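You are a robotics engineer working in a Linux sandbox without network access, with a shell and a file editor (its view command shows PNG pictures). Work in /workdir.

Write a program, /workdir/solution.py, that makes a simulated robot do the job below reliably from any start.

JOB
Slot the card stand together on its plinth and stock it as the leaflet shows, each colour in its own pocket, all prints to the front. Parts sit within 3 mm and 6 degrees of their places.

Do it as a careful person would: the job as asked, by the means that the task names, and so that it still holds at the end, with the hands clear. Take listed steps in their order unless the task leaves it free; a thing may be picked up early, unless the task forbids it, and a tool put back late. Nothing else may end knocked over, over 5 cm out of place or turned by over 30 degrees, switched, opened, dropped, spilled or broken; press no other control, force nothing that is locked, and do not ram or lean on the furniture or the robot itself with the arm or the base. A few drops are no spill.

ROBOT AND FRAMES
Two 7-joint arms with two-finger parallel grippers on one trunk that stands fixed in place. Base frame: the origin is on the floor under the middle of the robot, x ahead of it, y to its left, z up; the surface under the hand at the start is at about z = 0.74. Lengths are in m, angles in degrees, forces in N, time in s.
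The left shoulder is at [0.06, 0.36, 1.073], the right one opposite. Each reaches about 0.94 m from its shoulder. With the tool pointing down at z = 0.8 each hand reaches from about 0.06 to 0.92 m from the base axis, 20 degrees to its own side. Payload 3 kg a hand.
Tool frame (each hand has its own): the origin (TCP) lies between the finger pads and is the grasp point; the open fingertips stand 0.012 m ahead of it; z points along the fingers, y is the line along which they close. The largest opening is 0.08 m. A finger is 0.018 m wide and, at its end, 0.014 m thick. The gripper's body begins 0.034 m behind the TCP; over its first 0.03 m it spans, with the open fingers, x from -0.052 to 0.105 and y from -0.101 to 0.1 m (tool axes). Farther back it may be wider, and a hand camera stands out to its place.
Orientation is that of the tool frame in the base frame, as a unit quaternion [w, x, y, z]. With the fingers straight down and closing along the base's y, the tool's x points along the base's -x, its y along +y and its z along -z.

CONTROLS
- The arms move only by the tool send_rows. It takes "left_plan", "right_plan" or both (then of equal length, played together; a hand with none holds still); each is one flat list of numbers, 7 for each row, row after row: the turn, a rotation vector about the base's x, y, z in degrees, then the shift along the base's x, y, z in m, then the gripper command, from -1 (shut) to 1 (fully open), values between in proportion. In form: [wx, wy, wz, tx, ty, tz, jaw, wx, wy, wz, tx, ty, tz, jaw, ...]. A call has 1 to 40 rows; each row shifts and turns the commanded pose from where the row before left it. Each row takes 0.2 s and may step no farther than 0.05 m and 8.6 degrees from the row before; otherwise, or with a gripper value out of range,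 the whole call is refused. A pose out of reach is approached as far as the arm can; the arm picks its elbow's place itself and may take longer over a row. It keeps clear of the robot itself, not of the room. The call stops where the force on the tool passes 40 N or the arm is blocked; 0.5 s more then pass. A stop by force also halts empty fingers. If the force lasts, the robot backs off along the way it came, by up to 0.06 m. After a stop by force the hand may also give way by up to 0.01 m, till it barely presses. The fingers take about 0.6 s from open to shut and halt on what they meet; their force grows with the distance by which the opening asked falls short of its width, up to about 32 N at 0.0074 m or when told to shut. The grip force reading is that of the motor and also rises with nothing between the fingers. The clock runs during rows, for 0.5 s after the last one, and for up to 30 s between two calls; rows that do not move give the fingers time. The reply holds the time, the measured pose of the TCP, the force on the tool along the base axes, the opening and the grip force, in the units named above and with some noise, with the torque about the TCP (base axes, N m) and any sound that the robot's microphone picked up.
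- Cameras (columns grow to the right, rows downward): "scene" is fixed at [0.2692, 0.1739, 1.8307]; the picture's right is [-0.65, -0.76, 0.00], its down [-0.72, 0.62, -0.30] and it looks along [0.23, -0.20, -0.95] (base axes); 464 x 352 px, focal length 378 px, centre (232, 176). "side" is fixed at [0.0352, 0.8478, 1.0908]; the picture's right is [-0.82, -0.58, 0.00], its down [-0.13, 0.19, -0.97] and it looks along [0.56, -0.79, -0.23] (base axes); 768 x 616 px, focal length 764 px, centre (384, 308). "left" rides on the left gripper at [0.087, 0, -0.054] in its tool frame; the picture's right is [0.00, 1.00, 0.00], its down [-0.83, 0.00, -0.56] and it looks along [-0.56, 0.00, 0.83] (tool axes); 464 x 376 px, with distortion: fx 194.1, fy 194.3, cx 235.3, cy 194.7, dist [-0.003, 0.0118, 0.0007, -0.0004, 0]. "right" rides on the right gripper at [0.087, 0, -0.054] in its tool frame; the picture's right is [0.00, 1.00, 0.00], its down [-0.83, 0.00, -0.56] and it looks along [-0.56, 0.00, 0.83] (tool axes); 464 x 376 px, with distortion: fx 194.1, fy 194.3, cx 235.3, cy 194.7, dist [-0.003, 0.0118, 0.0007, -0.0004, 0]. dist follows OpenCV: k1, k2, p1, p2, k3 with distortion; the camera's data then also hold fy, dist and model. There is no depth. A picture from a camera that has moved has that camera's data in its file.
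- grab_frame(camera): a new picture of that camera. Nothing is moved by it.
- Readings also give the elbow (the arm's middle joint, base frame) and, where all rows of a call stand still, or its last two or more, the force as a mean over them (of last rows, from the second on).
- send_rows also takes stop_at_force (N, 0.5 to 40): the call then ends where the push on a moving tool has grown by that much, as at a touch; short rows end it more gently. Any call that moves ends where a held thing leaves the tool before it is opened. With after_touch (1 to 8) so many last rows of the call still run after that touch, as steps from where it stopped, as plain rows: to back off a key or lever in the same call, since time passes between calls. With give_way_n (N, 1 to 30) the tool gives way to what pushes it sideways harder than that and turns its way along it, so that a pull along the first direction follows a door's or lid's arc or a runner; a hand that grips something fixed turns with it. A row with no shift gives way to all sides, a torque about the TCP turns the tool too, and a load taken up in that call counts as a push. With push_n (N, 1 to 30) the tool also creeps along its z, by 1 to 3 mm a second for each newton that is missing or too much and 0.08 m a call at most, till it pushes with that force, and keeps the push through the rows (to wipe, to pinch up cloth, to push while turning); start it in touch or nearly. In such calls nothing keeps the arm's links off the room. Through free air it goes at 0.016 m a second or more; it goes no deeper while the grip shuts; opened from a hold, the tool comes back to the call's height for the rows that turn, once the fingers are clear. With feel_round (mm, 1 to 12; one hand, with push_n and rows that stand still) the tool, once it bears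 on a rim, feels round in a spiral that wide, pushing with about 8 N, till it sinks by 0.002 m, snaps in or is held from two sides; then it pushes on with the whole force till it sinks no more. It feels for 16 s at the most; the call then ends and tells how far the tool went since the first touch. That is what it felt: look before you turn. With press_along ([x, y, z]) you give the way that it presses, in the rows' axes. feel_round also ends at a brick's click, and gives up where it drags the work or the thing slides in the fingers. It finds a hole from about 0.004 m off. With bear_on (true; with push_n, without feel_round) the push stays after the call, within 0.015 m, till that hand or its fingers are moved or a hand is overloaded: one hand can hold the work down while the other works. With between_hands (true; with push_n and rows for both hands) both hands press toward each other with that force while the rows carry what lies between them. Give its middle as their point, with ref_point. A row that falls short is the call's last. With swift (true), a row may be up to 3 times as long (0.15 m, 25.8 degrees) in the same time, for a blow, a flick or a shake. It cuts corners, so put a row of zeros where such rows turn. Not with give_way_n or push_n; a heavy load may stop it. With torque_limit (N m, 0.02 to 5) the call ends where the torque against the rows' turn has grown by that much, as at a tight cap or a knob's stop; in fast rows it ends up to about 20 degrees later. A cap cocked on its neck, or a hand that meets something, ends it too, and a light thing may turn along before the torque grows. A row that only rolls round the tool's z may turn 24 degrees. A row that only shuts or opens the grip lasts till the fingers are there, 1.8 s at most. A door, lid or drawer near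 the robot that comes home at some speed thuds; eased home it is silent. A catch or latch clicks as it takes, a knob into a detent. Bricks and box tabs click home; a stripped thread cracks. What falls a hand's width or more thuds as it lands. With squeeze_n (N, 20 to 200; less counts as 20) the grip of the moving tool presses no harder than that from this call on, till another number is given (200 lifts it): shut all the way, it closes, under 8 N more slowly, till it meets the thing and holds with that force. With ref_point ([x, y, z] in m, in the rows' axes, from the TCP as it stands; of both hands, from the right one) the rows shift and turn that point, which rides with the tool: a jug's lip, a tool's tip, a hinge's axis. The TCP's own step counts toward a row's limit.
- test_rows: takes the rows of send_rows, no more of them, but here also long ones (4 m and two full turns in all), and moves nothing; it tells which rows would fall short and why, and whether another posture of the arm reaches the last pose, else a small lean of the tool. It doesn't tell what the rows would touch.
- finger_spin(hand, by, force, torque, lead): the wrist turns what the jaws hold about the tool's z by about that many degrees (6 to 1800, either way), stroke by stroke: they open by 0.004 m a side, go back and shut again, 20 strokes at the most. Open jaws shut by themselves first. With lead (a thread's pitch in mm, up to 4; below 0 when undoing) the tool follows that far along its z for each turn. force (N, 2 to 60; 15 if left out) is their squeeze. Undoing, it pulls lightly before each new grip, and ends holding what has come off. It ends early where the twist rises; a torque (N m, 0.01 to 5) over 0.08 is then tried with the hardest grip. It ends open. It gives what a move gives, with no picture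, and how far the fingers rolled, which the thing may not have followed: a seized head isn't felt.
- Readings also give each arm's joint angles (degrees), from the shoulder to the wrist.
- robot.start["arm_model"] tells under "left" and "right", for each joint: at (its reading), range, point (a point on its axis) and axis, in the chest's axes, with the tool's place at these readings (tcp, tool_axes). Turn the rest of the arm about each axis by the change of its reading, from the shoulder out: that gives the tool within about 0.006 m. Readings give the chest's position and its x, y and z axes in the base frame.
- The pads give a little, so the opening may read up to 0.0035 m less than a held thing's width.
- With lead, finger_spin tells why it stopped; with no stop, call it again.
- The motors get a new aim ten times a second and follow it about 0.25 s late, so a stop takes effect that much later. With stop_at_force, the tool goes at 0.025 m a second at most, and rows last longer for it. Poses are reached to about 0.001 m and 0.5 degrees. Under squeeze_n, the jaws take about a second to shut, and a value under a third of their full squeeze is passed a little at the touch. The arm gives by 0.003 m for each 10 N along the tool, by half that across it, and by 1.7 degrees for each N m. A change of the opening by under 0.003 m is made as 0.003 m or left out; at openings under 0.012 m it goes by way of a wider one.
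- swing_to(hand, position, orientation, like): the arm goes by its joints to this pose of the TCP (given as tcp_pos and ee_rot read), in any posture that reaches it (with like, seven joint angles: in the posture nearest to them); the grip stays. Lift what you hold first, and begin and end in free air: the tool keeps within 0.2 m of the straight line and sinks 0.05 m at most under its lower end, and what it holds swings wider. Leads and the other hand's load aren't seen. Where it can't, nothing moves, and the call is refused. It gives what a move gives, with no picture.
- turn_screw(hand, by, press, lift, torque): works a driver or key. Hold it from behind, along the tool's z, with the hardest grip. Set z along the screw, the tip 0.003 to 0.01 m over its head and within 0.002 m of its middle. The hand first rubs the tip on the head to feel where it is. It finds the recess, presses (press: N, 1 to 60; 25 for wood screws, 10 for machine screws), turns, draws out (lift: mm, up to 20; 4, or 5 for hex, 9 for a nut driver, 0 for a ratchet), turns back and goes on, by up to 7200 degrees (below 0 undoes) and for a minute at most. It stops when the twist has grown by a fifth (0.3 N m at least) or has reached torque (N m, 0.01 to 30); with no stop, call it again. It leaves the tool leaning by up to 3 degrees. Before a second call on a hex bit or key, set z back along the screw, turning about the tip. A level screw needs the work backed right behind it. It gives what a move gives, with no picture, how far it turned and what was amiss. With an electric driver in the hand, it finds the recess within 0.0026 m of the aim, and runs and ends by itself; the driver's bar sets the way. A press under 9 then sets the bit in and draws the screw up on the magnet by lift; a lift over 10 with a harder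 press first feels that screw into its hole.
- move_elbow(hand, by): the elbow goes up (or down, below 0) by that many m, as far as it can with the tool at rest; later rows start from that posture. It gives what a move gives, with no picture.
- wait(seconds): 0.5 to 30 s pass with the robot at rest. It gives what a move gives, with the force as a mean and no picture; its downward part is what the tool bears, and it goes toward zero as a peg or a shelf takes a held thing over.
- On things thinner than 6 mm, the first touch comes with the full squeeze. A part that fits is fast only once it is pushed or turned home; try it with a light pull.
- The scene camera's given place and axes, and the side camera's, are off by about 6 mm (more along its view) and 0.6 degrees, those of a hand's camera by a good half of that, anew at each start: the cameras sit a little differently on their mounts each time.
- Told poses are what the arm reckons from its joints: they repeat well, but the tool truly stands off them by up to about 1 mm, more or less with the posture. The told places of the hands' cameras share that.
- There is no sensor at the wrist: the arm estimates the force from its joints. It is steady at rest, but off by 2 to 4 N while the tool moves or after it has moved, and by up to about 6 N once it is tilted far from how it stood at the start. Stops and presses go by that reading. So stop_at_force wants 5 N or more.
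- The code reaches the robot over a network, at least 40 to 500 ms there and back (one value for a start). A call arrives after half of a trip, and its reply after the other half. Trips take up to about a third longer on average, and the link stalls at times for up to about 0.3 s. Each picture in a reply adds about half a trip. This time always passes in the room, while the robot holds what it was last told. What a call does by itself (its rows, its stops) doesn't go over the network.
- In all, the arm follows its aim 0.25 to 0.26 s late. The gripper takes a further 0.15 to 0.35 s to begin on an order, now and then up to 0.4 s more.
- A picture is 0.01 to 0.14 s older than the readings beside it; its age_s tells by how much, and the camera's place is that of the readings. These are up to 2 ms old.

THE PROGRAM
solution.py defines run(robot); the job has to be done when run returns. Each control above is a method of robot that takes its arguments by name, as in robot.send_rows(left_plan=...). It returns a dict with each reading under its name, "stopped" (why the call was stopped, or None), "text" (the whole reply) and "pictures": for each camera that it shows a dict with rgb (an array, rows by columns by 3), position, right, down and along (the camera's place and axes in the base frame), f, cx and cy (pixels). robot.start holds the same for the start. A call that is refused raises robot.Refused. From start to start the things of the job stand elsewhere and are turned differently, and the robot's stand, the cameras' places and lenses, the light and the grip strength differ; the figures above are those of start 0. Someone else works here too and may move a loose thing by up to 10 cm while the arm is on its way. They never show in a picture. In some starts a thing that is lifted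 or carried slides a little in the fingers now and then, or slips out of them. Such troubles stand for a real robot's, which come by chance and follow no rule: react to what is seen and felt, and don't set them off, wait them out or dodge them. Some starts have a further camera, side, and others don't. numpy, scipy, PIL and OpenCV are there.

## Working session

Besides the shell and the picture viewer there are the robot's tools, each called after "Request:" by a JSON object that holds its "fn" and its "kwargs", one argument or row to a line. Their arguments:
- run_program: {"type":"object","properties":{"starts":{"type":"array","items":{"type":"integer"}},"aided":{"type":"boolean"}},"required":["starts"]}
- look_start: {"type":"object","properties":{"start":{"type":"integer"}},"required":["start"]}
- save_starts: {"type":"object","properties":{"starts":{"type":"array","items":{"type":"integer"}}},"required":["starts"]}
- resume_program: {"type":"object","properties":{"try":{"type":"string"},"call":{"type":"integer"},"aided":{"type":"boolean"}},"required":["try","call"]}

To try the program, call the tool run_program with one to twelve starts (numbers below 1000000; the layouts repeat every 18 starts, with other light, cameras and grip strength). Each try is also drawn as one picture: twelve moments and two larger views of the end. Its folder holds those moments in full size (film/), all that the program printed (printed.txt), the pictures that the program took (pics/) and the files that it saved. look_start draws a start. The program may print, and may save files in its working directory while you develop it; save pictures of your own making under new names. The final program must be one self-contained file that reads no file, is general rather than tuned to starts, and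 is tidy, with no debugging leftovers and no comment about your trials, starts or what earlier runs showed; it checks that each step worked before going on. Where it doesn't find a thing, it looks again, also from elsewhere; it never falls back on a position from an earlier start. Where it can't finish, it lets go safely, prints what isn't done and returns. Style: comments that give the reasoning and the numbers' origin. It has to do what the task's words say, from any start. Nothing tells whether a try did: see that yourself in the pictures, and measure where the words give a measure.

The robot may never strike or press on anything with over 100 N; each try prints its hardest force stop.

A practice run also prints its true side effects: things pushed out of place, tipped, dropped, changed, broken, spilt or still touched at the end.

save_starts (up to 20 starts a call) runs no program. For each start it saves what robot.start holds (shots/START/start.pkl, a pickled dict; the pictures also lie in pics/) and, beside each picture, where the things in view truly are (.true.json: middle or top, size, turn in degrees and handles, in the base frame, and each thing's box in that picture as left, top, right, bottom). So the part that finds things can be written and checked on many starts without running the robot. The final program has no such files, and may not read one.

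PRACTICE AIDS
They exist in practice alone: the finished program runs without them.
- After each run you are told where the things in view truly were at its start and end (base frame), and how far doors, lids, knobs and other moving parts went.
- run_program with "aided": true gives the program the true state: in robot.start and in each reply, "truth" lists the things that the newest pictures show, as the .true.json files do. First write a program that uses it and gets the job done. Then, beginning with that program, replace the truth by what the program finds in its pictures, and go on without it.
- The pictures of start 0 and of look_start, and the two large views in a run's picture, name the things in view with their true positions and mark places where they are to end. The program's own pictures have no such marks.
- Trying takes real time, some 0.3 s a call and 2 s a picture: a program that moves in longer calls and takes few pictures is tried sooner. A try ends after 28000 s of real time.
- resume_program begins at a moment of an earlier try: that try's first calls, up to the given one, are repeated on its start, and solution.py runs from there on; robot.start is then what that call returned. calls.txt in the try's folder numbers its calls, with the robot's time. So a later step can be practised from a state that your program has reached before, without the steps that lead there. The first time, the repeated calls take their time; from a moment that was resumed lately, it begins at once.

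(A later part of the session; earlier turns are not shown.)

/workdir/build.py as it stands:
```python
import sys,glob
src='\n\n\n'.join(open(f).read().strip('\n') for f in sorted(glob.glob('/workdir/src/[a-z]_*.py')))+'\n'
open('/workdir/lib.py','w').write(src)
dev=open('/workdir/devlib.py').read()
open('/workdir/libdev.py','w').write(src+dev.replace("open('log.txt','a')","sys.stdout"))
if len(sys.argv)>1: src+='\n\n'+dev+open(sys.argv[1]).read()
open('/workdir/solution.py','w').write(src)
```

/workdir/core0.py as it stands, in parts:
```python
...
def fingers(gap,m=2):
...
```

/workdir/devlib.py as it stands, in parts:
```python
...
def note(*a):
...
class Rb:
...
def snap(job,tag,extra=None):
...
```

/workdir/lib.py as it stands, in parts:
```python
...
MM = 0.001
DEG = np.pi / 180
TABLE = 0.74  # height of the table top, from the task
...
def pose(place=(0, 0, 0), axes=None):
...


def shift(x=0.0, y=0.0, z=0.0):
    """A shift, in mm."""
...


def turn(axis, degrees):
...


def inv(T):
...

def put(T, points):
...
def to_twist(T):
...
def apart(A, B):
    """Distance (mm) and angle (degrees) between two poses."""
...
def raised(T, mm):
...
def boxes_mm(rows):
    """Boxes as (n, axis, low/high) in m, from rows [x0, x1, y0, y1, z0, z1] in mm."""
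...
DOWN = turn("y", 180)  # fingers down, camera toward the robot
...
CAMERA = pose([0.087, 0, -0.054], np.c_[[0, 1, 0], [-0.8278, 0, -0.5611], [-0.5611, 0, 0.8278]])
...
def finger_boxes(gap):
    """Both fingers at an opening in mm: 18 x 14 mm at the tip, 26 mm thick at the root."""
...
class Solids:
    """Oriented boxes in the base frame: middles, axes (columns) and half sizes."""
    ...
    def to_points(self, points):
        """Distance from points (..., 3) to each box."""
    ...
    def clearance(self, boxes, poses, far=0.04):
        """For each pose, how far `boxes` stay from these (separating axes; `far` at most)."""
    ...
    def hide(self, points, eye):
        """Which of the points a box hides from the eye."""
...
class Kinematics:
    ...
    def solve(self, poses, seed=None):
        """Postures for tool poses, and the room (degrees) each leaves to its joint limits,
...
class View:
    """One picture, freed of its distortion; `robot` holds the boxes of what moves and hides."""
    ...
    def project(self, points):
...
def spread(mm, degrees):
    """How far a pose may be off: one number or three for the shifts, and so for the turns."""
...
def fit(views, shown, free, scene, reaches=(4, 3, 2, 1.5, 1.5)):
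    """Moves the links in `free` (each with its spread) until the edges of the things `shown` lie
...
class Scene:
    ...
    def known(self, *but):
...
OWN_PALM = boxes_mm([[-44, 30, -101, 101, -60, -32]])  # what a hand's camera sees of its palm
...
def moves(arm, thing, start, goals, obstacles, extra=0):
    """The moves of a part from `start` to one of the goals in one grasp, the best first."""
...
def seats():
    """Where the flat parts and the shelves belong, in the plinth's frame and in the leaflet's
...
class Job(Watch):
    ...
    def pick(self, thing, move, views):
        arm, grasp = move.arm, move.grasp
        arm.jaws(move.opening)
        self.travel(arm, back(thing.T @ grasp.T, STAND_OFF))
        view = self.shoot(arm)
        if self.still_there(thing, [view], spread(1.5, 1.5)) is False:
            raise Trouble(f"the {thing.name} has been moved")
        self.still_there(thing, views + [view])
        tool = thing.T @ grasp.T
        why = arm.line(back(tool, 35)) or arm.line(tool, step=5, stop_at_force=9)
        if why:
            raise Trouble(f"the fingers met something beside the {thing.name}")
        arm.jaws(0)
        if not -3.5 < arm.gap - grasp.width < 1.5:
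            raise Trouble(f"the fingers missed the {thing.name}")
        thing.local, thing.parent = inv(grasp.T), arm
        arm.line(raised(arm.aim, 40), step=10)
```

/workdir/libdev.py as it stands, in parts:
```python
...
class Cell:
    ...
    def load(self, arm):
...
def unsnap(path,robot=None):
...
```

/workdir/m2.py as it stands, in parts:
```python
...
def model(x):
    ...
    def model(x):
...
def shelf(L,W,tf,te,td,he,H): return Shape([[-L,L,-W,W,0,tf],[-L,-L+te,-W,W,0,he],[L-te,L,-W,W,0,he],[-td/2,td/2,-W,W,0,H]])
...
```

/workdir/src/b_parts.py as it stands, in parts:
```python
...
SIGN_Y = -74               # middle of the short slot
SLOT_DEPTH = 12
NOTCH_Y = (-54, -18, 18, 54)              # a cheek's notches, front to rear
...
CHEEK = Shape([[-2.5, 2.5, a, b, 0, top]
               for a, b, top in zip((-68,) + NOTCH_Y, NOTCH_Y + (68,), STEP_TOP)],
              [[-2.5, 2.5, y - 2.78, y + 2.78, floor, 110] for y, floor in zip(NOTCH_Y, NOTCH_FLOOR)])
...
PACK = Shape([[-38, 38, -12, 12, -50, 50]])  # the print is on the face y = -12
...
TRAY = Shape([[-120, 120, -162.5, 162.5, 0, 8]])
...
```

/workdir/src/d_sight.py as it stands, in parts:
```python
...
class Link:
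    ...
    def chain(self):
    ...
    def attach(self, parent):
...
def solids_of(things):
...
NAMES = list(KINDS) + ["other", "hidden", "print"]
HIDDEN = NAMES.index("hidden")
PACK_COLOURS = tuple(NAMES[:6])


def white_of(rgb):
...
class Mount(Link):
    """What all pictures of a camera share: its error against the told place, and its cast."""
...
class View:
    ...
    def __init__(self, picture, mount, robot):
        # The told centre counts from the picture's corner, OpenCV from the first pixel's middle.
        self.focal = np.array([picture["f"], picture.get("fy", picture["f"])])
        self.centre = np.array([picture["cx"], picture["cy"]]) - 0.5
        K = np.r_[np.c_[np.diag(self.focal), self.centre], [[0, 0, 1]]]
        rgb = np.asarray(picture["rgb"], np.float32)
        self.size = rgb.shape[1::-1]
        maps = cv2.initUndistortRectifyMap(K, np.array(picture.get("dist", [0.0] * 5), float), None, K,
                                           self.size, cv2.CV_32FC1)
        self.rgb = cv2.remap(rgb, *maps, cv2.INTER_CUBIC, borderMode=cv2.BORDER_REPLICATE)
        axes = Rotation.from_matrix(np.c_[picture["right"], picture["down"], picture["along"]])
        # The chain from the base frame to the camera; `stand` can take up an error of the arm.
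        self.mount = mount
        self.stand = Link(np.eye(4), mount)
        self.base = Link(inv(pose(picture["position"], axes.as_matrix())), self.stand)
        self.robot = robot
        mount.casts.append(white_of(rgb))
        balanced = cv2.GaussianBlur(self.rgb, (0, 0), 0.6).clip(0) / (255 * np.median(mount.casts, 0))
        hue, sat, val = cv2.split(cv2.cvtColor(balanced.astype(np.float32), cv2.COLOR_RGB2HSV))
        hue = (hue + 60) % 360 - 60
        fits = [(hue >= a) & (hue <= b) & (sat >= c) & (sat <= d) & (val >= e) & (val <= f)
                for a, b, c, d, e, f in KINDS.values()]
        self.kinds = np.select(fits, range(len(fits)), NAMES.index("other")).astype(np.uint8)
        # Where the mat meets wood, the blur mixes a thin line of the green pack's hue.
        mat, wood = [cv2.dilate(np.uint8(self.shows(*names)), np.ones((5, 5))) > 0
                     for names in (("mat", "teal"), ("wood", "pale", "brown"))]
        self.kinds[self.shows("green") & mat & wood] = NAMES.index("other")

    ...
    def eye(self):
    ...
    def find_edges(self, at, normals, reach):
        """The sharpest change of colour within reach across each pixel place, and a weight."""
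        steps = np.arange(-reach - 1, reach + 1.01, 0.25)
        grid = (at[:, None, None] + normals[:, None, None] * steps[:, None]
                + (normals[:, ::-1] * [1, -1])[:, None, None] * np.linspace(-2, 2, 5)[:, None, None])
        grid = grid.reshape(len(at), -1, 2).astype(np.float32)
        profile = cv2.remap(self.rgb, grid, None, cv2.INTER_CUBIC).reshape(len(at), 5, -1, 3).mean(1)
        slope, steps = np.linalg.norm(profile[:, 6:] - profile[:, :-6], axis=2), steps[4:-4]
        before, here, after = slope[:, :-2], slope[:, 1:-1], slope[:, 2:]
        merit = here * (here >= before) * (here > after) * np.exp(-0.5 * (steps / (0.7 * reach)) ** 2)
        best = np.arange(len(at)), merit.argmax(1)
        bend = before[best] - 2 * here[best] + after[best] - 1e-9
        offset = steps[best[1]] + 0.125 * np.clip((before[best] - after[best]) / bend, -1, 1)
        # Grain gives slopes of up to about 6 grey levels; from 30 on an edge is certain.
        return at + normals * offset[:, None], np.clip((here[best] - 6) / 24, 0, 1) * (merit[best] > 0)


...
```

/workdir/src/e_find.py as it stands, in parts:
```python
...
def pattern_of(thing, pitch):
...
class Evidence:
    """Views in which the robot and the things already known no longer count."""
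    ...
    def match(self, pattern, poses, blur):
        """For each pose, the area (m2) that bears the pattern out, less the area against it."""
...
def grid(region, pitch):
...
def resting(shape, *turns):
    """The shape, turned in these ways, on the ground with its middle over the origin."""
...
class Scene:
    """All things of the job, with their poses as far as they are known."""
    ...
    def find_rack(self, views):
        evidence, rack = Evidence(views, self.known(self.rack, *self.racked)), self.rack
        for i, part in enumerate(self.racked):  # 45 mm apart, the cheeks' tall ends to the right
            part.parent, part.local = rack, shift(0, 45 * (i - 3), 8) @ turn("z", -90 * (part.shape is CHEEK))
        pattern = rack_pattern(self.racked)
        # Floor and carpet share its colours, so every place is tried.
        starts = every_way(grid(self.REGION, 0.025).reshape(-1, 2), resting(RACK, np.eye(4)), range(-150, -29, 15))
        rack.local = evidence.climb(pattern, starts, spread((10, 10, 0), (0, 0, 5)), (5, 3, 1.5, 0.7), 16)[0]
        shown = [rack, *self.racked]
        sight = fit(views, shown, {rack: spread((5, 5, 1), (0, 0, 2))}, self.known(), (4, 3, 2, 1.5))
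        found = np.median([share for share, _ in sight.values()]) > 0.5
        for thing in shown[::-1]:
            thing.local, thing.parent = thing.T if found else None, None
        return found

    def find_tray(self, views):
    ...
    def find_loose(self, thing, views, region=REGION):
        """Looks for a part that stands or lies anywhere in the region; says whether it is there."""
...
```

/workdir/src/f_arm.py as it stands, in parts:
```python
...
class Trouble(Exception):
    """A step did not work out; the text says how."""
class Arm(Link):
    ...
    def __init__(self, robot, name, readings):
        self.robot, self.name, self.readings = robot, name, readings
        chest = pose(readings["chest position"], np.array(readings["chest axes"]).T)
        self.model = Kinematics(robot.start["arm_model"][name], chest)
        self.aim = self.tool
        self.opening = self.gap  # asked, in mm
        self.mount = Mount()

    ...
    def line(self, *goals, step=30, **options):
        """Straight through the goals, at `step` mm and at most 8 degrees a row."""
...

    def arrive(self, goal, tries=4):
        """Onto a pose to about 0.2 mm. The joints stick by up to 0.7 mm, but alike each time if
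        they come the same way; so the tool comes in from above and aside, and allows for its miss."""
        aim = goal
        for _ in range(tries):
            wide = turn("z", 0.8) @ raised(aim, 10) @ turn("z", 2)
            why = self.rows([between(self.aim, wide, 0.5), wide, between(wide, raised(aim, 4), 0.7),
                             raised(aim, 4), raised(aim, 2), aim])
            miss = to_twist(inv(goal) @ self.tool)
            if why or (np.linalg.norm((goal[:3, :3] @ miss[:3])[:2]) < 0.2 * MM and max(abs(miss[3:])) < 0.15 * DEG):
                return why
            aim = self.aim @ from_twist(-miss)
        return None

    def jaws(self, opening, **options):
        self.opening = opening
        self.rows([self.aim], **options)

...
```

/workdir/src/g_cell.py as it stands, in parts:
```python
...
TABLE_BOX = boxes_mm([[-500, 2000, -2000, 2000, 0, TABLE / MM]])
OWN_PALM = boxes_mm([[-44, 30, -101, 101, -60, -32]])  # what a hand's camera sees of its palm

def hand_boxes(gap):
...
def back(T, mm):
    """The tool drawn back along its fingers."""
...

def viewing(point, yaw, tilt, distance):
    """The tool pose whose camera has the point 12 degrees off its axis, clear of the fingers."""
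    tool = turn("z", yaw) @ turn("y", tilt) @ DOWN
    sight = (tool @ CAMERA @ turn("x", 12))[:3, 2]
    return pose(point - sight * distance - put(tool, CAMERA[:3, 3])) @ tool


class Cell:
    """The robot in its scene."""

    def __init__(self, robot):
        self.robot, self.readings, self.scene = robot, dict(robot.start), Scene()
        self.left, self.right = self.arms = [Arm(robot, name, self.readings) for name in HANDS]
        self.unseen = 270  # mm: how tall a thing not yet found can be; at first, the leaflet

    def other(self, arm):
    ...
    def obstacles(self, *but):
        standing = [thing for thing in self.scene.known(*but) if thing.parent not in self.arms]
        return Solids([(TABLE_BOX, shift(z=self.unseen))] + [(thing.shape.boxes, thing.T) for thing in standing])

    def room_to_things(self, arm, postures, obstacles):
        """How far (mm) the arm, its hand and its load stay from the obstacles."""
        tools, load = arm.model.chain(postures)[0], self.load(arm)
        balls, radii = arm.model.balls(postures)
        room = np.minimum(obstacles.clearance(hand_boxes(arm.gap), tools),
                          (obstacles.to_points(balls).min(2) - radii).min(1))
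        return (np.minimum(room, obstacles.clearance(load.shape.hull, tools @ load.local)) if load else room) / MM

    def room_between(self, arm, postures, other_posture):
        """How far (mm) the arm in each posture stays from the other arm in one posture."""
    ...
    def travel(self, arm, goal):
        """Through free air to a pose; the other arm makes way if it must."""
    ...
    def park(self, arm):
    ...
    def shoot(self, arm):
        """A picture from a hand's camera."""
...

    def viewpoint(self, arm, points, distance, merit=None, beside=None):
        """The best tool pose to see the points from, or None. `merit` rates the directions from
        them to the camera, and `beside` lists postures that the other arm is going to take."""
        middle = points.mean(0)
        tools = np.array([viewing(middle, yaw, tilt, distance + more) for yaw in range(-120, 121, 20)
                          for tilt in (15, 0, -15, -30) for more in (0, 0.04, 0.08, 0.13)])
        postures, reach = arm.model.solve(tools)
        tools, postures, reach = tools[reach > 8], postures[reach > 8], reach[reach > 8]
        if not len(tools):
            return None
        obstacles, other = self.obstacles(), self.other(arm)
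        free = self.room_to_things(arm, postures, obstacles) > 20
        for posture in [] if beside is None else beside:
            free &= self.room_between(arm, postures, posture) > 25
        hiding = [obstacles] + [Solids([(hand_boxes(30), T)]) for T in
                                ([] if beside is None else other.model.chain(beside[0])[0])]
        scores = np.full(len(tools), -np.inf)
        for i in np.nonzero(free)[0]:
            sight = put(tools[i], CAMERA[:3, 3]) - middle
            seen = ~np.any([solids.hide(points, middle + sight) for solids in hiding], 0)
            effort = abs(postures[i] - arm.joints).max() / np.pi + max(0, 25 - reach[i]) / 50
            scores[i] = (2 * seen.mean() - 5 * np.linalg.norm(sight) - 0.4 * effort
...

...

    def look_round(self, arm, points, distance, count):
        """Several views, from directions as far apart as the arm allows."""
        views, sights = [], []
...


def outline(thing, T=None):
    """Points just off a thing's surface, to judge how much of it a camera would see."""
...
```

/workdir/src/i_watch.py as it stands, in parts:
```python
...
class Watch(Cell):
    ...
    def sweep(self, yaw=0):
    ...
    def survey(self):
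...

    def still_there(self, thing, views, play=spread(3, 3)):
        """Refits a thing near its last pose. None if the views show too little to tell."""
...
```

View /workdir/v/a.png

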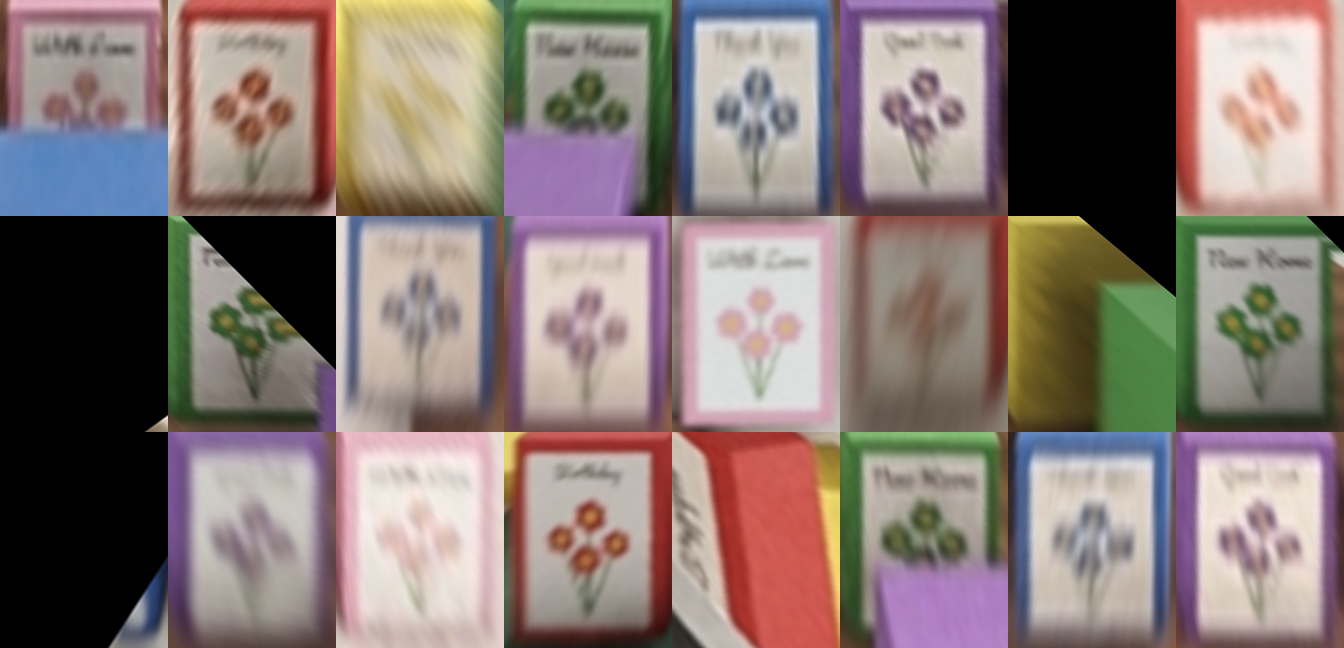

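```bash
cd /workdir && python build.py && cat > offd.py <<'E'
import libdev as L
from libdev import *
from tools import *
import glob
def pic(run,n):
    f=sorted(glob.glob(f'/workdir/runs/{run}/pics/{n:03d}_*.json'))[0]; p=json.load(open(f)); p['rgb']=np.array(Image.open(f[:-4]+'png').convert('RGB')); p['hand']=f.split('_')[-1][:-5]; return p
E
ls runs/011_start0/pics | grep png | tr '\n' ' ' | cut -c1-900; cat runs/011_start0/pics/*_left.json | head -c 700
```

```text
000_left.png 000_right.png 000_scene.png 000_side.png 006_right.png 008_right.png 010_right.png 013_right.png 015_right.png 017_right.png 021_left.png 023_left.png 026_left.png 028_left.png 030_left.png 033_left.png 035_left.png 039_left.png 043_left.png 046_left.png 052_right.png 054_right.png 057_right.png 059_right.png 062_left.png 065_left.png 077_left.png 078_right.png 084_left.png 085_right.png 091_left.png 092_right.png 094_left.png 095_right.png 098_left.png 099_right.png 102_left.png 105_left.png 116_left.png 117_right.png 123_left.png 124_right.png 130_left.png 131_right.png 133_left.png 134_right.png 137_left.png 138_right.png 143_right.png 146_right.png 157_right.png 158_left.png 162_right.png 163_left.png 169_right.png 170_left.png 172_right.png 173_left.png 176_right.png 177_left.png 180_left.png 183_left.png 195_left.png 196_right.png 202_left.png 203_right.png 208_left.pn
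{"position": [0.4466, 0.1985, 1.0685], "right": [-0.0005, 1.0, -0.0002], "down": [0.8278, 0.0005, 0.5611], "along": [0.5611, 0.0001, -0.8278], "f": 194.1, "cx": 235.3, "cy": 194.7, "fy": 194.3, "dist": [-0.003, 0.0118, 0.0007, -0.0004, 0], "model": "radial", "age_s": 0.054}{"position": [0.3199, 0.1004, 1.1602], "right": [0.0035, 1.0, 0.0008], "down": [0.8722, -0.0034, 0.489], "along": [0.489, -0.001, -0.8722], "f": 194.1, "cx": 235.3, "cy": 194.7, "fy": 194.3, "dist": [-0.003, 0.0118, 0.0007, -0.0004, 0], "model": "radial", "age_s": 0.025}{"position": [0.5053, 0.0206, 1.148], "right": [-0.0015, 1.0, 0.0032], "down": [0.8278, -0.0006, 0.5612], "along": [0.5612, 0.0035, -0.8278], "f": 194.1, "
```

```bash
cd /workdir && cat > t2.py <<'E'
from offd import *
run='011_start0'
J,_=unsnap(f'runs/{run}/s0152_done2.pkl'); S=J.scene
def mk(n,gap):
    p=pic(run,n); arm=getattr(J,p['hand'])
    tool=pose(p['position'],np.c_[p['right'],p['down'],p['along']])@inv(CAMERA)
    return View(p,arm.mount,Solids([(np.r_[OWN_PALM,finger_boxes(gap)+np.array([-3,3])*MM],tool)]))
for t,ns in ((S.boards[1],(180,183)),):
  T0=t.local
  for g in (0.6,1,1.5,2.2):
    for n in ns:
        v=mk(n,23); v.rgb=(255*(v.rgb.clip(0)/255)**g).astype(np.float32); t.local=T0
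        print(g,n,end=' ')
        for i in range(1): fit([v],[t],{t:spread(10,1)},S.known())
v=mk(183,23); t.local=T0
P=put(t.T,np.array([[x,y,88] for x in (0,-40,40) for y in (-2.5,2.5)])*MM); u=v.project(P); print(u)
r=int(u[2,1]) if 0<u[2,1]<370 else int(u[4,1]); c=int(u[0,0]); print(v.rgb[r-2:r+3,c-14:c+16].mean((0,2)).round())
E
python t2.py
```

```text
0.6 180 [152]     fit 1 board 2:0.95/132 | board 2[-0.01  0.31 21.5  -0.01 -0.18  0.18]
0.6 183 [152]     fit 1 board 2:0.93/132 | board 2[-0.    0.21 10.98  0.   -0.    0.14]
1 180 [152]     fit 1 board 2:0.98/126 | board 2[-0.01  0.26 14.88 -0.   -0.11  0.17]
1 183 [152]     fit 1 board 2:0.98/131 | board 2[-0.01  0.36  6.82  0.03 -0.02  0.15]
1.5 180 [152]     fit 1 board 2:0.99/124 | board 2[-0.    0.2   7.1  -0.   -0.11  0.17]
1.5 183 [152]     fit 1 board 2:0.99/127 | board 2[0.   0.46 2.43 0.03 0.04 0.18]
2.2 180 [152]     fit 1 board 2:0.98/118 | board 2[-0.    0.17 -0.93 -0.   -0.05  0.17]
2.2 183 [152]     fit 1 board 2:0.99/122 | board 2[-0.    0.48 -1.86 -0.01  0.15  0.2 ]
[[232.65 209.52]
 [240.02 209.58]
 [233.04 153.59]
 [241.9  153.68]
 [232.37 249.29]
 [238.67 249.33]]
[ 59.  61.  61.  64.  66.  70.  73.  74.  73.  71.  69.  69.  66.  62.  67. 117. 173. 191. 194. 193. 193. 193. 192. 187. 165. 106.  43.  24.  26.  28.]
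```

```bash
cd /workdir
python - <<'E'
p='src/d_sight.py'; s=open(p).read()
s=s.replace('''        profile = cv2.remap(self.rgb, grid, None, cv2.INTER_CUBIC).reshape(len(at), 5, -1, 3).mean(1)
''','''        light = cv2.remap(self.light, grid, None, cv2.INTER_CUBIC).reshape(len(at), 5, -1, 3).mean(1)
        # Back to grey levels, by one factor for each profile, which leaves its shape as it is.
        profile = light * 255 / GAMMA / light.mean(1, keepdims=True).clip(0.002) ** (1 - 1 / GAMMA)
''')
s=s.replace('''        self.rgb = cv2.remap(rgb, *maps, cv2.INTER_CUBIC, borderMode=cv2.BORDER_REPLICATE)
''','''        self.rgb = cv2.remap(rgb, *maps, cv2.INTER_CUBIC, borderMode=cv2.BORDER_REPLICATE).clip(0)
        # The lens blurs light, not grey levels; in those a bright part would look 0.9 pixels too wide.
        self.light = (self.rgb / 255) ** GAMMA
''')
s=s.replace("(0, 0), 0.6).clip(0) /","(0, 0), 0.6) /")
s=s.replace('''PACK_COLOURS = tuple(NAMES[:6])
''','''PACK_COLOURS = tuple(NAMES[:6])
GAMMA = 2.1  # of the cameras' grey levels, near that of sRGB
''')
open(p,'w').write(s)

p='src/f_arm.py'; s=open(p).read()
a=s.index('    def arrive('); b=s.index('    def jaws(')
s=s[:a]+s[b:]
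open(p,'w').write(s)

p='src/b_parts.py'; s=open(p).read()
s=s.replace('SLOT_DEPTH = 12','SLOT_DEPTH = 11')
open(p,'w').write(s)

p='src/g_cell.py'; s=open(p).read()
a=s.index('def viewing('); b=s.index('class Cell')
s=s[:a]+'''def viewing(point, yaw, tilt, distance, aside=12):
    """The tool pose whose camera has the point `aside` degrees off its axis, clear of the fingers."""
    tool = turn("z", yaw) @ turn("y", tilt) @ DOWN
    sight = (tool @ CAMERA @ turn("x", aside))[:3, 2]
    return pose(point - sight * distance - put(tool, CAMERA[:3, 3])) @ tool


@functools.lru_cache(maxsize=None)
def viewings(distance):
    """Tool poses that look at the origin. From a tilt of 30 degrees on the camera looks away from
    its own hand, and so gets close to things that the other hand is busy with."""
    return np.array([viewing(np.zeros(3), yaw, tilt, distance + more, aside) for yaw in range(-180, 180, 20)
                     for tilt, aside in ((-30, 10), (-15, 12), (0, 12), (15, 12), (30, 22), (45, 24), (57, 24))
                     for more in (0, 0.03, 0.06, 0.1, 0.14)])


def in_picture(tools, points):
    """For each tool pose, which points its camera has in view past the open fingers."""
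    local = np.einsum("nji,nmj->nmi", tools[:, :3, :3], points - tools[:, None, :3, 3])
    x, y, z = np.moveaxis(put(inv(CAMERA), local), -1, 0)
    own = Solids([(np.r_[OWN_PALM, finger_boxes(80)], np.eye(4))]).hide(local.reshape(-1, 3), CAMERA[:3, 3])
    return (abs(x) < 1.05 * z) & (abs(y) < 0.85 * z) & ~own.reshape(z.shape)  # the lens less a margin


'''+s[b:]
a=s.index('    def viewpoint('); b=s.index('    def look_round(')
s=s[:a]+'''    def viewpoint(self, arm, points, distance, merit=None, beside=()):
        """The best tool pose to see the points from. `merit` rates the directions from them to
        the camera, and `beside` lists postures that the other arm is going to take."""
        middle = points.mean(0)
        tools = pose(middle) @ viewings(distance)
        postures, reach = arm.model.solve(tools)
        obstacles, some = self.obstacles(), np.nonzero(reach > 8)[0]
        if len(some):
            some = some[self.room_to_things(arm, postures[some], obstacles) > 22]
        for posture in beside:
            if len(some):
                some = some[self.room_between(arm, postures[some], posture) > 25]
        if not len(some):
            raise Trouble(f"the {arm.name} camera cannot get a view")
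        hiding = [obstacles] + [Solids([(hand_boxes(30), T)]) for posture in beside[:1]
                                for T in self.other(arm).model.chain(posture)[0]]
        scores = []
        for i, seen in zip(some, in_picture(tools[some], points)):
            sight = put(tools[i], CAMERA[:3, 3]) - middle
            seen &= ~np.any([solids.hide(points, middle + sight) for solids in hiding], 0)
            effort = abs(postures[i] - arm.joints).max() / np.pi + max(0, 25 - reach[i]) / 50
            scores.append(2 * seen.mean() - 5 * np.linalg.norm(sight) - 0.4 * effort
                          + (merit(sight / np.linalg.norm(sight)) if merit else 0))
        return tools[some[np.argmax(scores)]]

    def look_from(self, arm, tool):
        self.travel(arm, tool)
        if arm.opening < 80:
            arm.jaws(80)
        return self.shoot(arm)

    def look_at(self, arm, points, distance, merit=None):
        return self.look_from(arm, self.viewpoint(arm, points, distance, merit))

'''+s[b:]
s=s.replace("obstacles.clearance(hand_boxes(arm.gap), tools),","obstacles.clearance(hand_boxes(arm.gap if load else 80), tools),")
s=s.replace('''OWN_PALM = ''','''TRUNK_BOX = boxes_mm([[-200, 150, -190, 190, 0, 1500]])
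OWN_PALM = ''')
s=s.replace("        return Solids([(TABLE_BOX, shift(z=self.unseen))] + [(thing.shape.boxes, thing.T) for thing in standing])",
"        return Solids([(TABLE_BOX, shift(z=self.unseen)), (TRUNK_BOX, np.eye(4))]\n                      + [(thing.shape.boxes, thing.T) for thing in standing])")
s=s.replace("self.opening","self.opening")
open(p,'w').write(s)
p='src/f_arm.py'; s=open(p).read()
s=s.replace("self.opening = self.gap  # asked, in mm","self.opening = round(self.gap)  # asked, in mm")
open(p,'w').write(s)
E
python - <<'E'
p='/workdir/src/i_watch.py'; s=open(p).read()
a=s.index('    def still_there(')
s=s[:a]+'''    def family(self, thing):
        return [part for part in self.scene.known() if thing in part.chain]

    def still_there(self, thing, views, play):
        """Refits a thing, with what rides on it, near its last pose. Says whether it is there,
        or None if the views show too little of it to tell."""
        before = thing.local
        sight = fit(views, self.family(thing), {thing: play}, self.scene.known())
        good, count = np.sum([(share * count, count) for share, count in sight.values()], 0)
        if count >= 25 and good > 0.55 * count:
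            return True
        thing.local = before
        return False if count >= 25 else None

    def loose_things(self):
        return [thing for thing in self.scene.shelves + self.scene.packs + self.scene.racked
                if thing.local is not None and thing.parent is None]

    def search(self, thing):
        """Finds a thing that has left its place: first close by, then all over the table."""
        place = put(thing.T, thing.shape.middle) if thing.local is not None else None
        thing.local, thing.parent = None, None
        if place is not None:
            around = np.insert(grid(place[:2, None] + [-0.1, 0.11], 0.05), 2, TABLE + 0.04, axis=2).reshape(-1, 3)
            self.unseen = 120
            try:
                views = self.look_round(self.arm_for(place), around, 0.3, 3)
            finally:
                self.unseen = 0
            if self.scene.find_loose(thing, views, place[:2, None] + [-0.16, 0.16]):
                return
        if not any(self.scene.find_loose(thing, self.sweep(yaw)) for yaw in (0, 40)):
            raise Trouble(f"the {thing.name} is not to be found")

    def arm_for(self, place):
        return self.left if place[1] > 0.1 else self.right

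    def review(self, views, *but):
        """Someone may have moved things: looks for each that the views miss in its place."""
        for thing in self.loose_things():
            if thing not in but:
                before = thing.local
                there = self.still_there(thing, views, spread(2, 2))
                thing.local = before
                if there is False:
                    self.inspect(thing, self.arm_for(thing.T[:3, 3]))

    def inspect(self, thing, arm):
        """Close views of a thing, and its pose from them."""
        for _ in range(2):
            if thing.parent is self.scene.rack:
                views = [self.look_at(arm, outline(thing), 0.2, lambda d: min(abs(d @ thing.T[:3, 1]), 0.5))]
                self.still_there(thing.parent, views, spread((2, 2, 0.5), (0.05, 0.05, 0.5)))
                there = self.still_there(thing, views, IN_RACK)
            elif thing.local is not None:
                views = self.look_round(arm, outline(thing), 0.18, 2)
                there = self.still_there(thing, views, spread(4, 5))
            else:
                there = False
            if there:
                if thing.shape is PACK:
                    self.scene.read_print(thing, views)
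                return views
            self.search(thing)
        raise Trouble(f"the {thing.name} does not show clearly")
'''
s=s.replace('''MOUNT = ''','''IN_RACK = spread((0.5, 0.5, 0.2), 0.3)                # the play between the rack's posts
MOUNT = ''')
open(p,'w').write(s)

p='/workdir/src/e_find.py'; s=open(p).read()
s=s.replace('''        for thing in shown[::-1]:
            thing.local, thing.parent = thing.T if found else None, None
        return found
''','''        if not found:
            for thing in shown:
                thing.local, thing.parent = None, None
        return found
''')
s+='''
    def read_print(self, pack, views):
        """Turns a pack's frame so that its print is on the right face and the right way up.
        Returns whether the views showed that; if not, a standing pack counts as upright."""
        evidence, fine = Evidence(views, self.known(pack, self.tray, self.rack), pack.colour), pattern_of(pack, 7)
        if evidence.match(fine, np.array([pack.T, pack.T @ turn("z", 180)]), 0.7).argmax():
            pack.local = pack.local @ turn("z", 180)
        top, bottom = [self._writing(pack, views, z) for z in (30, -30)]
        if bottom > top + 0.04:
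            pack.local = pack.local @ turn("y", 180)
        return abs(top - bottom) > 0.04

    def _writing(self, pack, views, z):
        """How much darker the label is at this height than 8 mm above and below. The greeting
        makes that 0.1 to 0.3 at the top, the stems leave 0 at the bottom; unseen counts as 0.05."""
        marks = put(pack.T, np.array([[x, -12.2, z + dz] for dz in (-8, -1.5, 1.5, 8)
                                      for x in np.r_[-18:-7:2, 8:19:2]]) * MM)
        best, solids = (0.3 / MM, 0.05), solids_of(self.known(pack))
        for view in views:
            at = view.project(marks)
            sharpness = np.linalg.norm(at[0] - at[-12]) / (16 * MM)
            if (sharpness > best[0] and put(inv(pack.T), view.eye)[1] < -0.05
                    and (at > 2).all() and (at < np.array(view.size) - 3).all()
                    and not (solids.hide(marks, view.eye) | view.robot.hide(marks, view.eye)).any()):
                rows = cv2.remap(view.rgb, np.float32(at[None]), None, cv2.INTER_LINEAR).reshape(4, -1).mean(1)
                best = sharpness, 1 - rows[1:3].sum() / rows[::3].sum()
        return best[1]
'''
open(p,'w').write(s)
E
cat > /workdir/src/j_job.py <<'E'
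# ---------------------------------------------------------------- handling the parts

STAND_OFF = 55  # mm before a grasp; no part reaches more than 30 mm past the TCP toward the palm
TOUCH = 6       # N; the force reading strays by up to 4 N while the arm moves


class Hands(Watch):
    """Picks parts up, sets them down and fits them into the stand."""

    def pick(self, thing, move, views):
        arm, grasp = move.arm, move.grasp
        self.travel(arm, back(thing.T @ grasp.T, STAND_OFF))
        view, planned = self.shoot(arm), thing.T
        play = IN_RACK if thing.parent else spread(1.5, 1.5)
        if self.still_there(thing, [view], play) is False or not self.still_there(thing, views + [view], play):
            raise Trouble(f"the {thing.name} has been moved")
        tool = thing.T @ grasp.T
        arm.jaws(move.opening)
        if arm.line(back(tool, 40)) or arm.line(tool, step=5, stop_at_force=9):
            raise Trouble(f"the fingers met something at the {thing.name}")
        # Packs are cartons and get the softest grip; the rest is solid and needs a firm one.
        arm.jaws(0, squeeze_n=20 if thing.shape is PACK else 200)
        if not -3.5 < arm.gap - grasp.width < 1.5:
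            raise Trouble(f"the fingers missed the {thing.name}")
        thing.local, thing.parent = inv(grasp.T), arm
        arm.line(raised(arm.aim, 40), step=10)
        self.check_hold(thing, move)

    @staticmethod
    def check_hold(thing, move):
        if move.arm.gap < move.grasp.width - 3.5:
            thing.attach(None)
            raise Trouble(f"the {thing.name} has slipped out")

    def grip_play(self, thing):
        """The pads fix a part across the fingers; between them it can slide and turn."""
        axes = abs(inv(thing.local)[:3, :3])
        play = spread((2.5, 0.4, 2.5), (0.25, 3, 0.25))
        return np.r_[axes @ play[:3], axes @ play[3:]]

    def measure(self, thing, arms):
        """Fits the stand and a part at it to a picture from each hand, the one that holds first."""
        plinth, views = self.scene.plinth, [self.shoot(arm) for arm in arms]
        seated = [part for part in self.family(plinth) if part is not plinth and part is not thing]
        places = [part.local for part in seated]
        free = {plinth: spread((1.5, 1.5, 0.3), (0.05, 0.05, 0.7)),
                thing: self.grip_play(thing) if thing.parent in arms else spread(2, 2),
                views[1].stand: spread(1, 0.15), **{part: spread(0.3, 0.2) for part in seated}}
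        sight = fit(views, [plinth, thing] + seated, free, self.scene.known())
        for part, place in zip(seated, places):
            part.local = place
        if sight[plinth][0] < 0.5 or sight[thing][0] < 0.5:
            raise Trouble(f"the {thing.name} or the stand is not as it was")
        return views

    def heights(self, thing, goal):
        """How far (mm) above its seat a part clears all of the stand, and the rim of its slot."""
        stand, lifts = solids_of(self.family(self.scene.plinth)), np.arange(0, 120)
        plinth = self.scene.plinth.T
        over = stand.clearance(thing.shape.boxes, [raised(plinth @ goal, lift) for lift in lifts])
        aside = stand.clearance(thing.shape.boxes, [plinth @ shift(2, -2.5, lift) @ goal for lift in lifts])
        return lifts[np.argmax(over > 6 * MM)], lifts[np.argmax(aside > 0)]

    def insert(self, thing, move):
        arm, watcher, plinth = move.arm, self.other(move.arm), self.scene.plinth
        arms, goal = (arm, watcher), inv(plinth.T) @ move.goal
        clear, rim = self.heights(thing, goal)

        def tool(up, x=0.0, y=0.0):
            return plinth.T @ shift(x, y, up) @ goal @ inv(thing.local)

        def height():
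            return put(inv(plinth.T @ goal) @ thing.T, thing.shape.low * [0, 0, 1])[2] / MM - thing.shape.low[2] / MM

        self.travel(arm, tool(clear + 15))
        self.check_hold(thing, move)
        # The other hand watches the part's face; the holding hand sees it edge-on only.
        face = move.goal[:3, 0 if thing.shape is CHEEK else 1]
        postures = arm.model.solve([tool(rim), tool(0), tool(clear + 15), back(tool(0), STAND_OFF)], arm.joints)[0]
        marks = outline(thing, raised(move.goal, rim if rim else clear))
        marks = marks[np.argsort(-abs((marks - marks.mean(0)) @ np.cross(face, [0, 0, 1])))[:len(marks) // 2]]
        self.travel(watcher, self.viewpoint(
            watcher, marks, 0.18, lambda d: 2 * min(-d @ face if thing.shape is PACK else abs(d @ face), 0.65), postures))
        if watcher.opening < 80:
            watcher.jaws(80)
        self.measure(thing, arms)
        # Risers and boards behind a part rise higher than those before it, so it first keeps shy of them.
        arm.line(tool(clear, y=-1.5))
        if arm.line(tool(rim + 3, y=-1.5 * (rim > 0)), step=5, stop_at_force=TOUCH):
            raise Trouble(f"the {thing.name} met something above its place")
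        for attempt in range(6):
            self.measure(thing, arms)
            arm.line(tool(rim + 3), tool(rim + 1.5))
            arm.line(tool(-3), step=2, stop_at_force=TOUCH)
            if height() > 2.5:
                self.measure(thing, arms)
            if height() < 2.5:
                break
            arm.line(raised(arm.aim, rim + 3 - height()), step=5)
        else:
            raise Trouble(f"the {thing.name} does not go in")
        arm.jaws(move.release)
        thing.attach(plinth)
        arm.line(back(arm.aim, STAND_OFF), step=15)
        self.measure(thing, arms)
        return goal

    def set_down(self, thing, move):
        arm = move.arm
        self.travel(arm, raised(move.goal, 25) @ inv(thing.local))
        self.check_hold(thing, move)
        fit([self.shoot(arm)], [thing], {thing: self.grip_play(thing)}, self.scene.known())
        tool = move.goal @ inv(thing.local)
        arm.line(raised(tool, 12))
        arm.line(raised(tool, -6), step=3, stop_at_force=TOUCH)
        arm.jaws(move.release)
        thing.attach(None)
        arm.line(back(arm.aim, STAND_OFF), step=15)


# ---------------------------------------------------------------- the job

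class Job(Hands):
    def options(self, thing, start, goals, obstacles, extra=0):
        """For each goal that one grasp can reach, the best move of either arm; the best first."""
        best = {}
        for move in sorted((m for arm in self.arms for m in moves(arm, thing, start, goals, obstacles, extra)),
                           key=lambda move: move.cost):
            best.setdefault(move.goal.tobytes(), move)
        return list(best.values())

    def spots(self, thing):
        """Level places with much room round them, between the things on the table or on the tray."""
        scene = self.scene
        bases = [base for base in (scene.tray, scene.rack, scene.plinth) if base.local is not None]
        hull = cv2.convexHull(np.float32(np.concatenate([put(b.T, b.shape.corners)[:, :2] for b in bases])))
        places = np.array([[x, y, TABLE + 0.01] for x, y in grid(Scene.REGION, 0.02).reshape(-1, 2)
                           if cv2.pointPolygonTest(hull, (x, y), True) > 0.04])
        room = solids_of(scene.known(thing, scene.tray)).to_points(places + [0, 0, 0.02]).min(1)
        inside = np.min(TRAY.high[:2] - abs(put(inv(scene.tray.T), places)[:, :2]), 1)
        places[:, 2] = TABLE + TRAY.high[2] * (inside > 0)
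        # Any part's footprint fits within its half diagonal, which must not lie across an edge.
        radius = np.linalg.norm(thing.shape.high - thing.shape.low) / 2
        level = (abs(inside) > radius) & (solids_of(bases[1:]).to_points(places).min(1) > radius)
        score = np.where(level, np.minimum(room, 0.16) - 0.15 * abs(places[:, 0] - 0.5), -1)
        chosen = []
        while len(chosen) < 3 and score.max() > 0.04:
            chosen.append(places[score.argmax()])
            score[np.linalg.norm(places - chosen[-1], axis=1) < 0.08] = -1
        return np.array(chosen).reshape(-1, 3)

    def rest_poses(self, thing, turns):
        return np.array([pose(spot) @ turn("z", yaw) @ rest for spot in self.spots(thing)
                         for rest in resting(thing.shape, *turns) for yaw in range(0, 360, 30)]).reshape(-1, 4, 4)

    def route(self, thing, start, goals, obstacles, stops):
        """The cost of getting a part to a goal with so many stops to regrasp it, and the first move.
        At the last stop it stands upright; at the one before it may lie on any side."""
        if stops == 0:
            return next(((move.cost, move) for move in self.options(thing, start, goals, obstacles)), (np.inf, None))
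        turns = [np.eye(4)] if stops == 1 else [turn("x", 90), turn("x", -90)] + [
            turn("y", angle) for angle in (90, -90) if thing.shape is PACK]
        rests, routes = self.rest_poses(thing, turns), []
        for move in (self.options(thing, start, rests, obstacles) if len(rests) else [])[:12 * stops]:
            routes.append((move.cost + self.route(thing, move.goal, goals, obstacles, stops - 1)[0], move))
            if sum(cost < np.inf for cost, _ in routes) == 3:
                break
        return min(routes, key=lambda route: route[0], default=(np.inf, None))

    def next_move(self, thing, goals):
        """The part to move next, the move, and whether that move seats the part."""
        obstacles = self.obstacles(thing)
        direct = self.route(thing, thing.T, goals, obstacles, 0)
        if direct[0] < 5:  # beyond that, a grasp is close to what the arm or the gaps allow
            return thing, direct[1], True
        for stops in (1, 2):
            cost, move = self.route(thing, thing.T, goals, obstacles, stops)
            if min(cost, direct[0]) < np.inf:
                return (thing, direct[1], True) if direct[0] < cost - 1 else (thing, move, False)
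        near = sorted(self.loose_things(), key=lambda other: np.linalg.norm(other.T[:3, 3] - thing.T[:3, 3]))
        for other in [other for other in near if other is not thing][:3]:
            move = self.move_aside(other)
            if move:
                return other, move, False
        raise Trouble(f"there is no way to grasp the {thing.name}")

    def move_aside(self, thing):
        for turns in ([np.eye(4)], [turn("x", 90), turn("x", -90)]):
            rests = self.rest_poses(thing, turns)
            for move in self.options(thing, thing.T, rests, self.obstacles(thing)) if len(rests) else []:
                return move
        return None

    def goals(self, thing, seat):
        both_ways = thing in self.scene.boards + self.scene.shelves
        return [self.scene.plinth.T @ seat @ turn("z", yaw) for yaw in (0, 180)[:1 + both_ways]]

    def is_seated(self, thing, seat):
        middle = pose(thing.shape.middle)
        return any(mm < 2.6 and degrees < 4 for mm, degrees in
                   (apart(goal @ middle, thing.T @ middle) for goal in self.goals(thing, seat)))

    def advance(self, thing, seat):
        """One move that brings a part nearer to its seat."""
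        moved, move, _ = self.next_move(thing, self.goals(thing, seat))
        views = self.inspect(moved, move.arm)
        self.review(views, moved)
        seen, (moved, move, seats_it) = moved, self.next_move(thing, self.goals(thing, seat))
        self.pick(moved, move, views if moved is seen else self.inspect(moved, move.arm))
        if seats_it:
            goal = self.insert(moved, move)
            if self.is_seated(thing, seat) and thing in self.scene.racked:
                thing.local = goal  # a slot leaves less play than the measurement has error
        else:
            self.set_down(moved, move)

    def install(self, thing, seat):
        for _ in range(8):
            if thing.parent is self.scene.plinth and self.is_seated(thing, seat):
                return True
            self.advance(thing, seat)
        return False

    def steps(self):
        scene = self.scene
        shelves = sorted(scene.shelves, key=lambda shelf: shelf.T[0, 3])
        return list(zip(scene.cheeks + scene.boards + shelves + [scene.sign] + self.stock, seats()))
E
cat >> devlib.py <<'E'
import copy as _copy
_View_init=View.__init__
def _vi(s,picture,mount,robot): _View_init(s,picture,mount,robot); s.picture=picture
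View.__init__=_vi
def _vget(s): return {k:v for k,v in s.__dict__.items() if k not in('rgb','light')}
def _vset(s,d):
    m=Mount(); _View_init(s,d['picture'],m,d['robot']); s.__dict__.update(d)
View.__getstate__=_vget; View.__setstate__=_vset
def mm(T): return to_twist(T)/np.r_[[MM]*3,[DEG]*3]
def wrap(cls,name,before=None,after=None):
    f=getattr(cls,name)
    def g(s,*a,**k):
        if before: before(s,*a,**k)
        try: r=f(s,*a,**k)
        except Trouble as e:
            if not getattr(e,'seen',0): e.seen=1; note('TROUBLE in',name,':',e)
            raise
        if after: after(s,r,*a,**k)
        return r
    setattr(cls,name,g)
def tag(t): return t.name.replace(' ','')
def _meas(s,V,t,arms):
    P=s.scene.plinth; L=inv(P.T)@t.T; g=min((x@turn('z',y) for x in seats() for y in (0,180)),key=lambda x:np.linalg.norm((x[:2,3]-L[:2,3]))*3+abs(x[2,3]-L[2,3])*.02+apart(x,L)[1]*.01)
    if getattr(s,'cur',None) is not None: g=min((s.cur@turn('z',y) for y in (0,180)),key=lambda x:apart(x,L)[1])
    note('   REL',t.name,mm(inv(s.cur if getattr(s,'cur',None) is not None else g)@L@inv(g)@(s.cur if getattr(s,'cur',None) is not None else g)),'eye',put(inv(P.T),V[-1].eye)*1e3)
    snap(s,'m_'+tag(t),V)
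def _adv(s,t,seat): s.cur=seat; note('ADVANCE',t.name); snap(s,'adv_'+tag(t))
wrap(Hands,'measure',after=_meas)
wrap(Job,'advance',before=_adv)
wrap(Watch,'inspect',before=lambda s,t,a:note('  inspect',t.name,a.name),after=lambda s,V,t,a:snap(s,'i_'+tag(t),V))
wrap(Watch,'search',before=lambda s,t:note('  SEARCH',t.name))
wrap(Hands,'pick',before=lambda s,t,m,V:note('  pick',t.name,m.arm.name,'cost %.1f w %d open %d'%(m.cost,m.grasp.width,m.opening),'at',m.grasp.T[:3,3]*1e3,'dir',m.grasp.T[:3,2],'lean',(t.T@m.grasp.T)[:3,2]))
wrap(Hands,'set_down',before=lambda s,t,m:note('  SETDOWN',t.name,m.goal[:3,3],m.goal[2,:3]))
wrap(Hands,'insert'); wrap(Hands,'heights',after=lambda s,r,*a:note('  heights',r))
wrap(Scene,'_writing',after=lambda s,r,p,V,z:note('    writing',p.name,z,round(r,2)))
E
cat > x4.py <<'E'
def run(robot):
    robot=Rb(robot); J=Job(robot); t0=time.time()
    try:
        V=J.survey(); snap(J,'survey',V)
        for t,seat in J.steps():
            if not J.install(t,seat): print('NOT',t.name); break
        for a in J.arms: J.park(a)
    except Exception as e: note(traceback.format_exc()); print('EXC',repr(e)[:100])
    note('END',time.time()-t0)
E
python build.py x4.py
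```

```text
(no output)
```

Request:
{"fn": "run_program", "kwargs": {
  "starts": [0,6]
}}

```text
start 0: the program ran to its end; ended at 3 s after 2 calls; force stops 0; side effects: none; picture: runs/014_start0/film.png
truly, at the start (base frame, m): card stand plinth middle [0.516, -0.044, 0.748], turned -94.0 degrees; price sign middle [0.38, 0.315, 0.77], turned -72.0 degrees; low cross board middle [0.423, 0.329, 0.777], turned -72.0 degrees; cross board middle [0.466, 0.342, 0.792], turned -72.0 degrees; cross board middle [0.509, 0.356, 0.792], turned -72.0 degrees; tall cross board middle [0.552, 0.37, 0.797], turned -72.0 degrees; stepped cheek middle [0.595, 0.384, 0.802], turned -72.0 degrees; stepped cheek middle [0.637, 0.398, 0.802], turned -72.0 degrees; pocket shelf middle [0.3, -0.325, 0.773], turned -87.0 degrees; pocket shelf middle [0.404, -0.31, 0.778], turned -90.0 degrees; pocket shelf middle [0.463, -0.31, 0.778], turned -90.0 degrees; note card pack middle [0.578, -0.366, 0.798], turned -90.0 degrees; note card pack middle [0.632, -0.24, 0.798], turned 72.0 degrees; note card pack middle [0.522, -0.366, 0.798], turned -90.0 degrees; note card pack middle [0.7, -0.311, 0.79], turned -121.0 degrees; note card pack middle [0.578, -0.254, 0.798], turned -90.0 degrees
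truly, at the end (base frame, m): card stand plinth middle [0.516, -0.044, 0.748], turned -94.0 degrees; price sign middle [0.38, 0.315, 0.77], turned -72.0 degrees; low cross board middle [0.423, 0.329, 0.777], turned -72.0 degrees; cross board middle [0.466, 0.342, 0.792], turned -72.0 degrees; cross board middle [0.509, 0.356, 0.792], turned -72.0 degrees; tall cross board middle [0.552, 0.37, 0.797], turned -72.0 degrees; stepped cheek middle [0.595, 0.384, 0.802], turned -72.0 degrees; stepped cheek middle [0.637, 0.398, 0.802], turned -72.0 degrees; pocket shelf middle [0.3, -0.325, 0.773], turned -87.0 degrees; pocket shelf middle [0.404, -0.31, 0.778], turned -90.0 degrees; pocket shelf middle [0.463, -0.31, 0.778], turned -90.0 degrees; note card pack middle [0.578, -0.366, 0.798], turned -90.0 degrees; note card pack middle [0.632, -0.24, 0.798], turned 72.0 degrees; note card pack middle [0.522, -0.366, 0.798], turned -90.0 degrees; note card pack middle [0.7, -0.311, 0.79], turned -121.0 degrees; note card pack middle [0.578, -0.254, 0.798], turned -90.0 degrees
EXC Trouble('no free way for the left hand')

start 6: the program ran to its end; ended at 2 s after 1 calls; force stops 0; side effects: none; picture: runs/014_start6/film.png
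truly, at the start (base frame, m): card stand plinth middle [0.571, 0.018, 0.748], turned -87.0 degrees; price sign middle [0.414, 0.271, 0.77], turned -74.0 degrees; low cross board middle [0.457, 0.283, 0.777], turned -74.0 degrees; cross board middle [0.5, 0.296, 0.792], turned -74.0 degrees; cross board middle [0.544, 0.308, 0.792], turned -74.0 degrees; tall cross board middle [0.587, 0.321, 0.797], turned -74.0 degrees; stepped cheek middle [0.63, 0.333, 0.802], turned -74.0 degrees; stepped cheek middle [0.673, 0.346, 0.802], turned -74.0 degrees; pocket shelf middle [0.395, -0.26, 0.778], turned -90.0 degrees; pocket shelf middle [0.454, -0.26, 0.778], turned -90.0 degrees; pocket shelf middle [0.513, -0.26, 0.778], turned -90.0 degrees; note card pack middle [0.746, -0.39, 0.79], turned 136.0 degrees; note card pack middle [0.766, -0.283, 0.79], turned 149.0 degrees; note card pack middle [0.572, -0.316, 0.798], turned -90.0 degrees; note card pack middle [0.724, -0.161, 0.796], turned -163.0 degrees; note card pack middle [0.628, -0.204, 0.798], turned -90.0 degrees
truly, at the end (base frame, m): card stand plinth middle [0.571, 0.018, 0.748], turned -87.0 degrees; price sign middle [0.414, 0.271, 0.77], turned -74.0 degrees; low cross board middle [0.457, 0.283, 0.777], turned -74.0 degrees; cross board middle [0.5, 0.296, 0.792], turned -74.0 degrees; cross board middle [0.544, 0.308, 0.792], turned -74.0 degrees; tall cross board middle [0.587, 0.321, 0.797], turned -74.0 degrees; stepped cheek middle [0.63, 0.333, 0.802], turned -74.0 degrees; stepped cheek middle [0.673, 0.346, 0.802], turned -74.0 degrees; pocket shelf middle [0.395, -0.26, 0.778], turned -90.0 degrees; pocket shelf middle [0.454, -0.26, 0.778], turned -90.0 degrees; pocket shelf middle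 [0.513, -0.26, 0.778], turned -90.0 degrees; note card pack middle [0.746, -0.39, 0.79], turned 136.0 degrees; note card pack middle [0.766, -0.283, 0.79], turned 149.0 degrees; note card pack middle [0.572, -0.316, 0.798], turned -90.0 degrees; note card pack middle [0.724, -0.161, 0.796], turned -163.0 degrees; note card pack middle [0.628, -0.204, 0.798], turned -90.0 degrees
EXC Trouble('no free way for the left hand')
```

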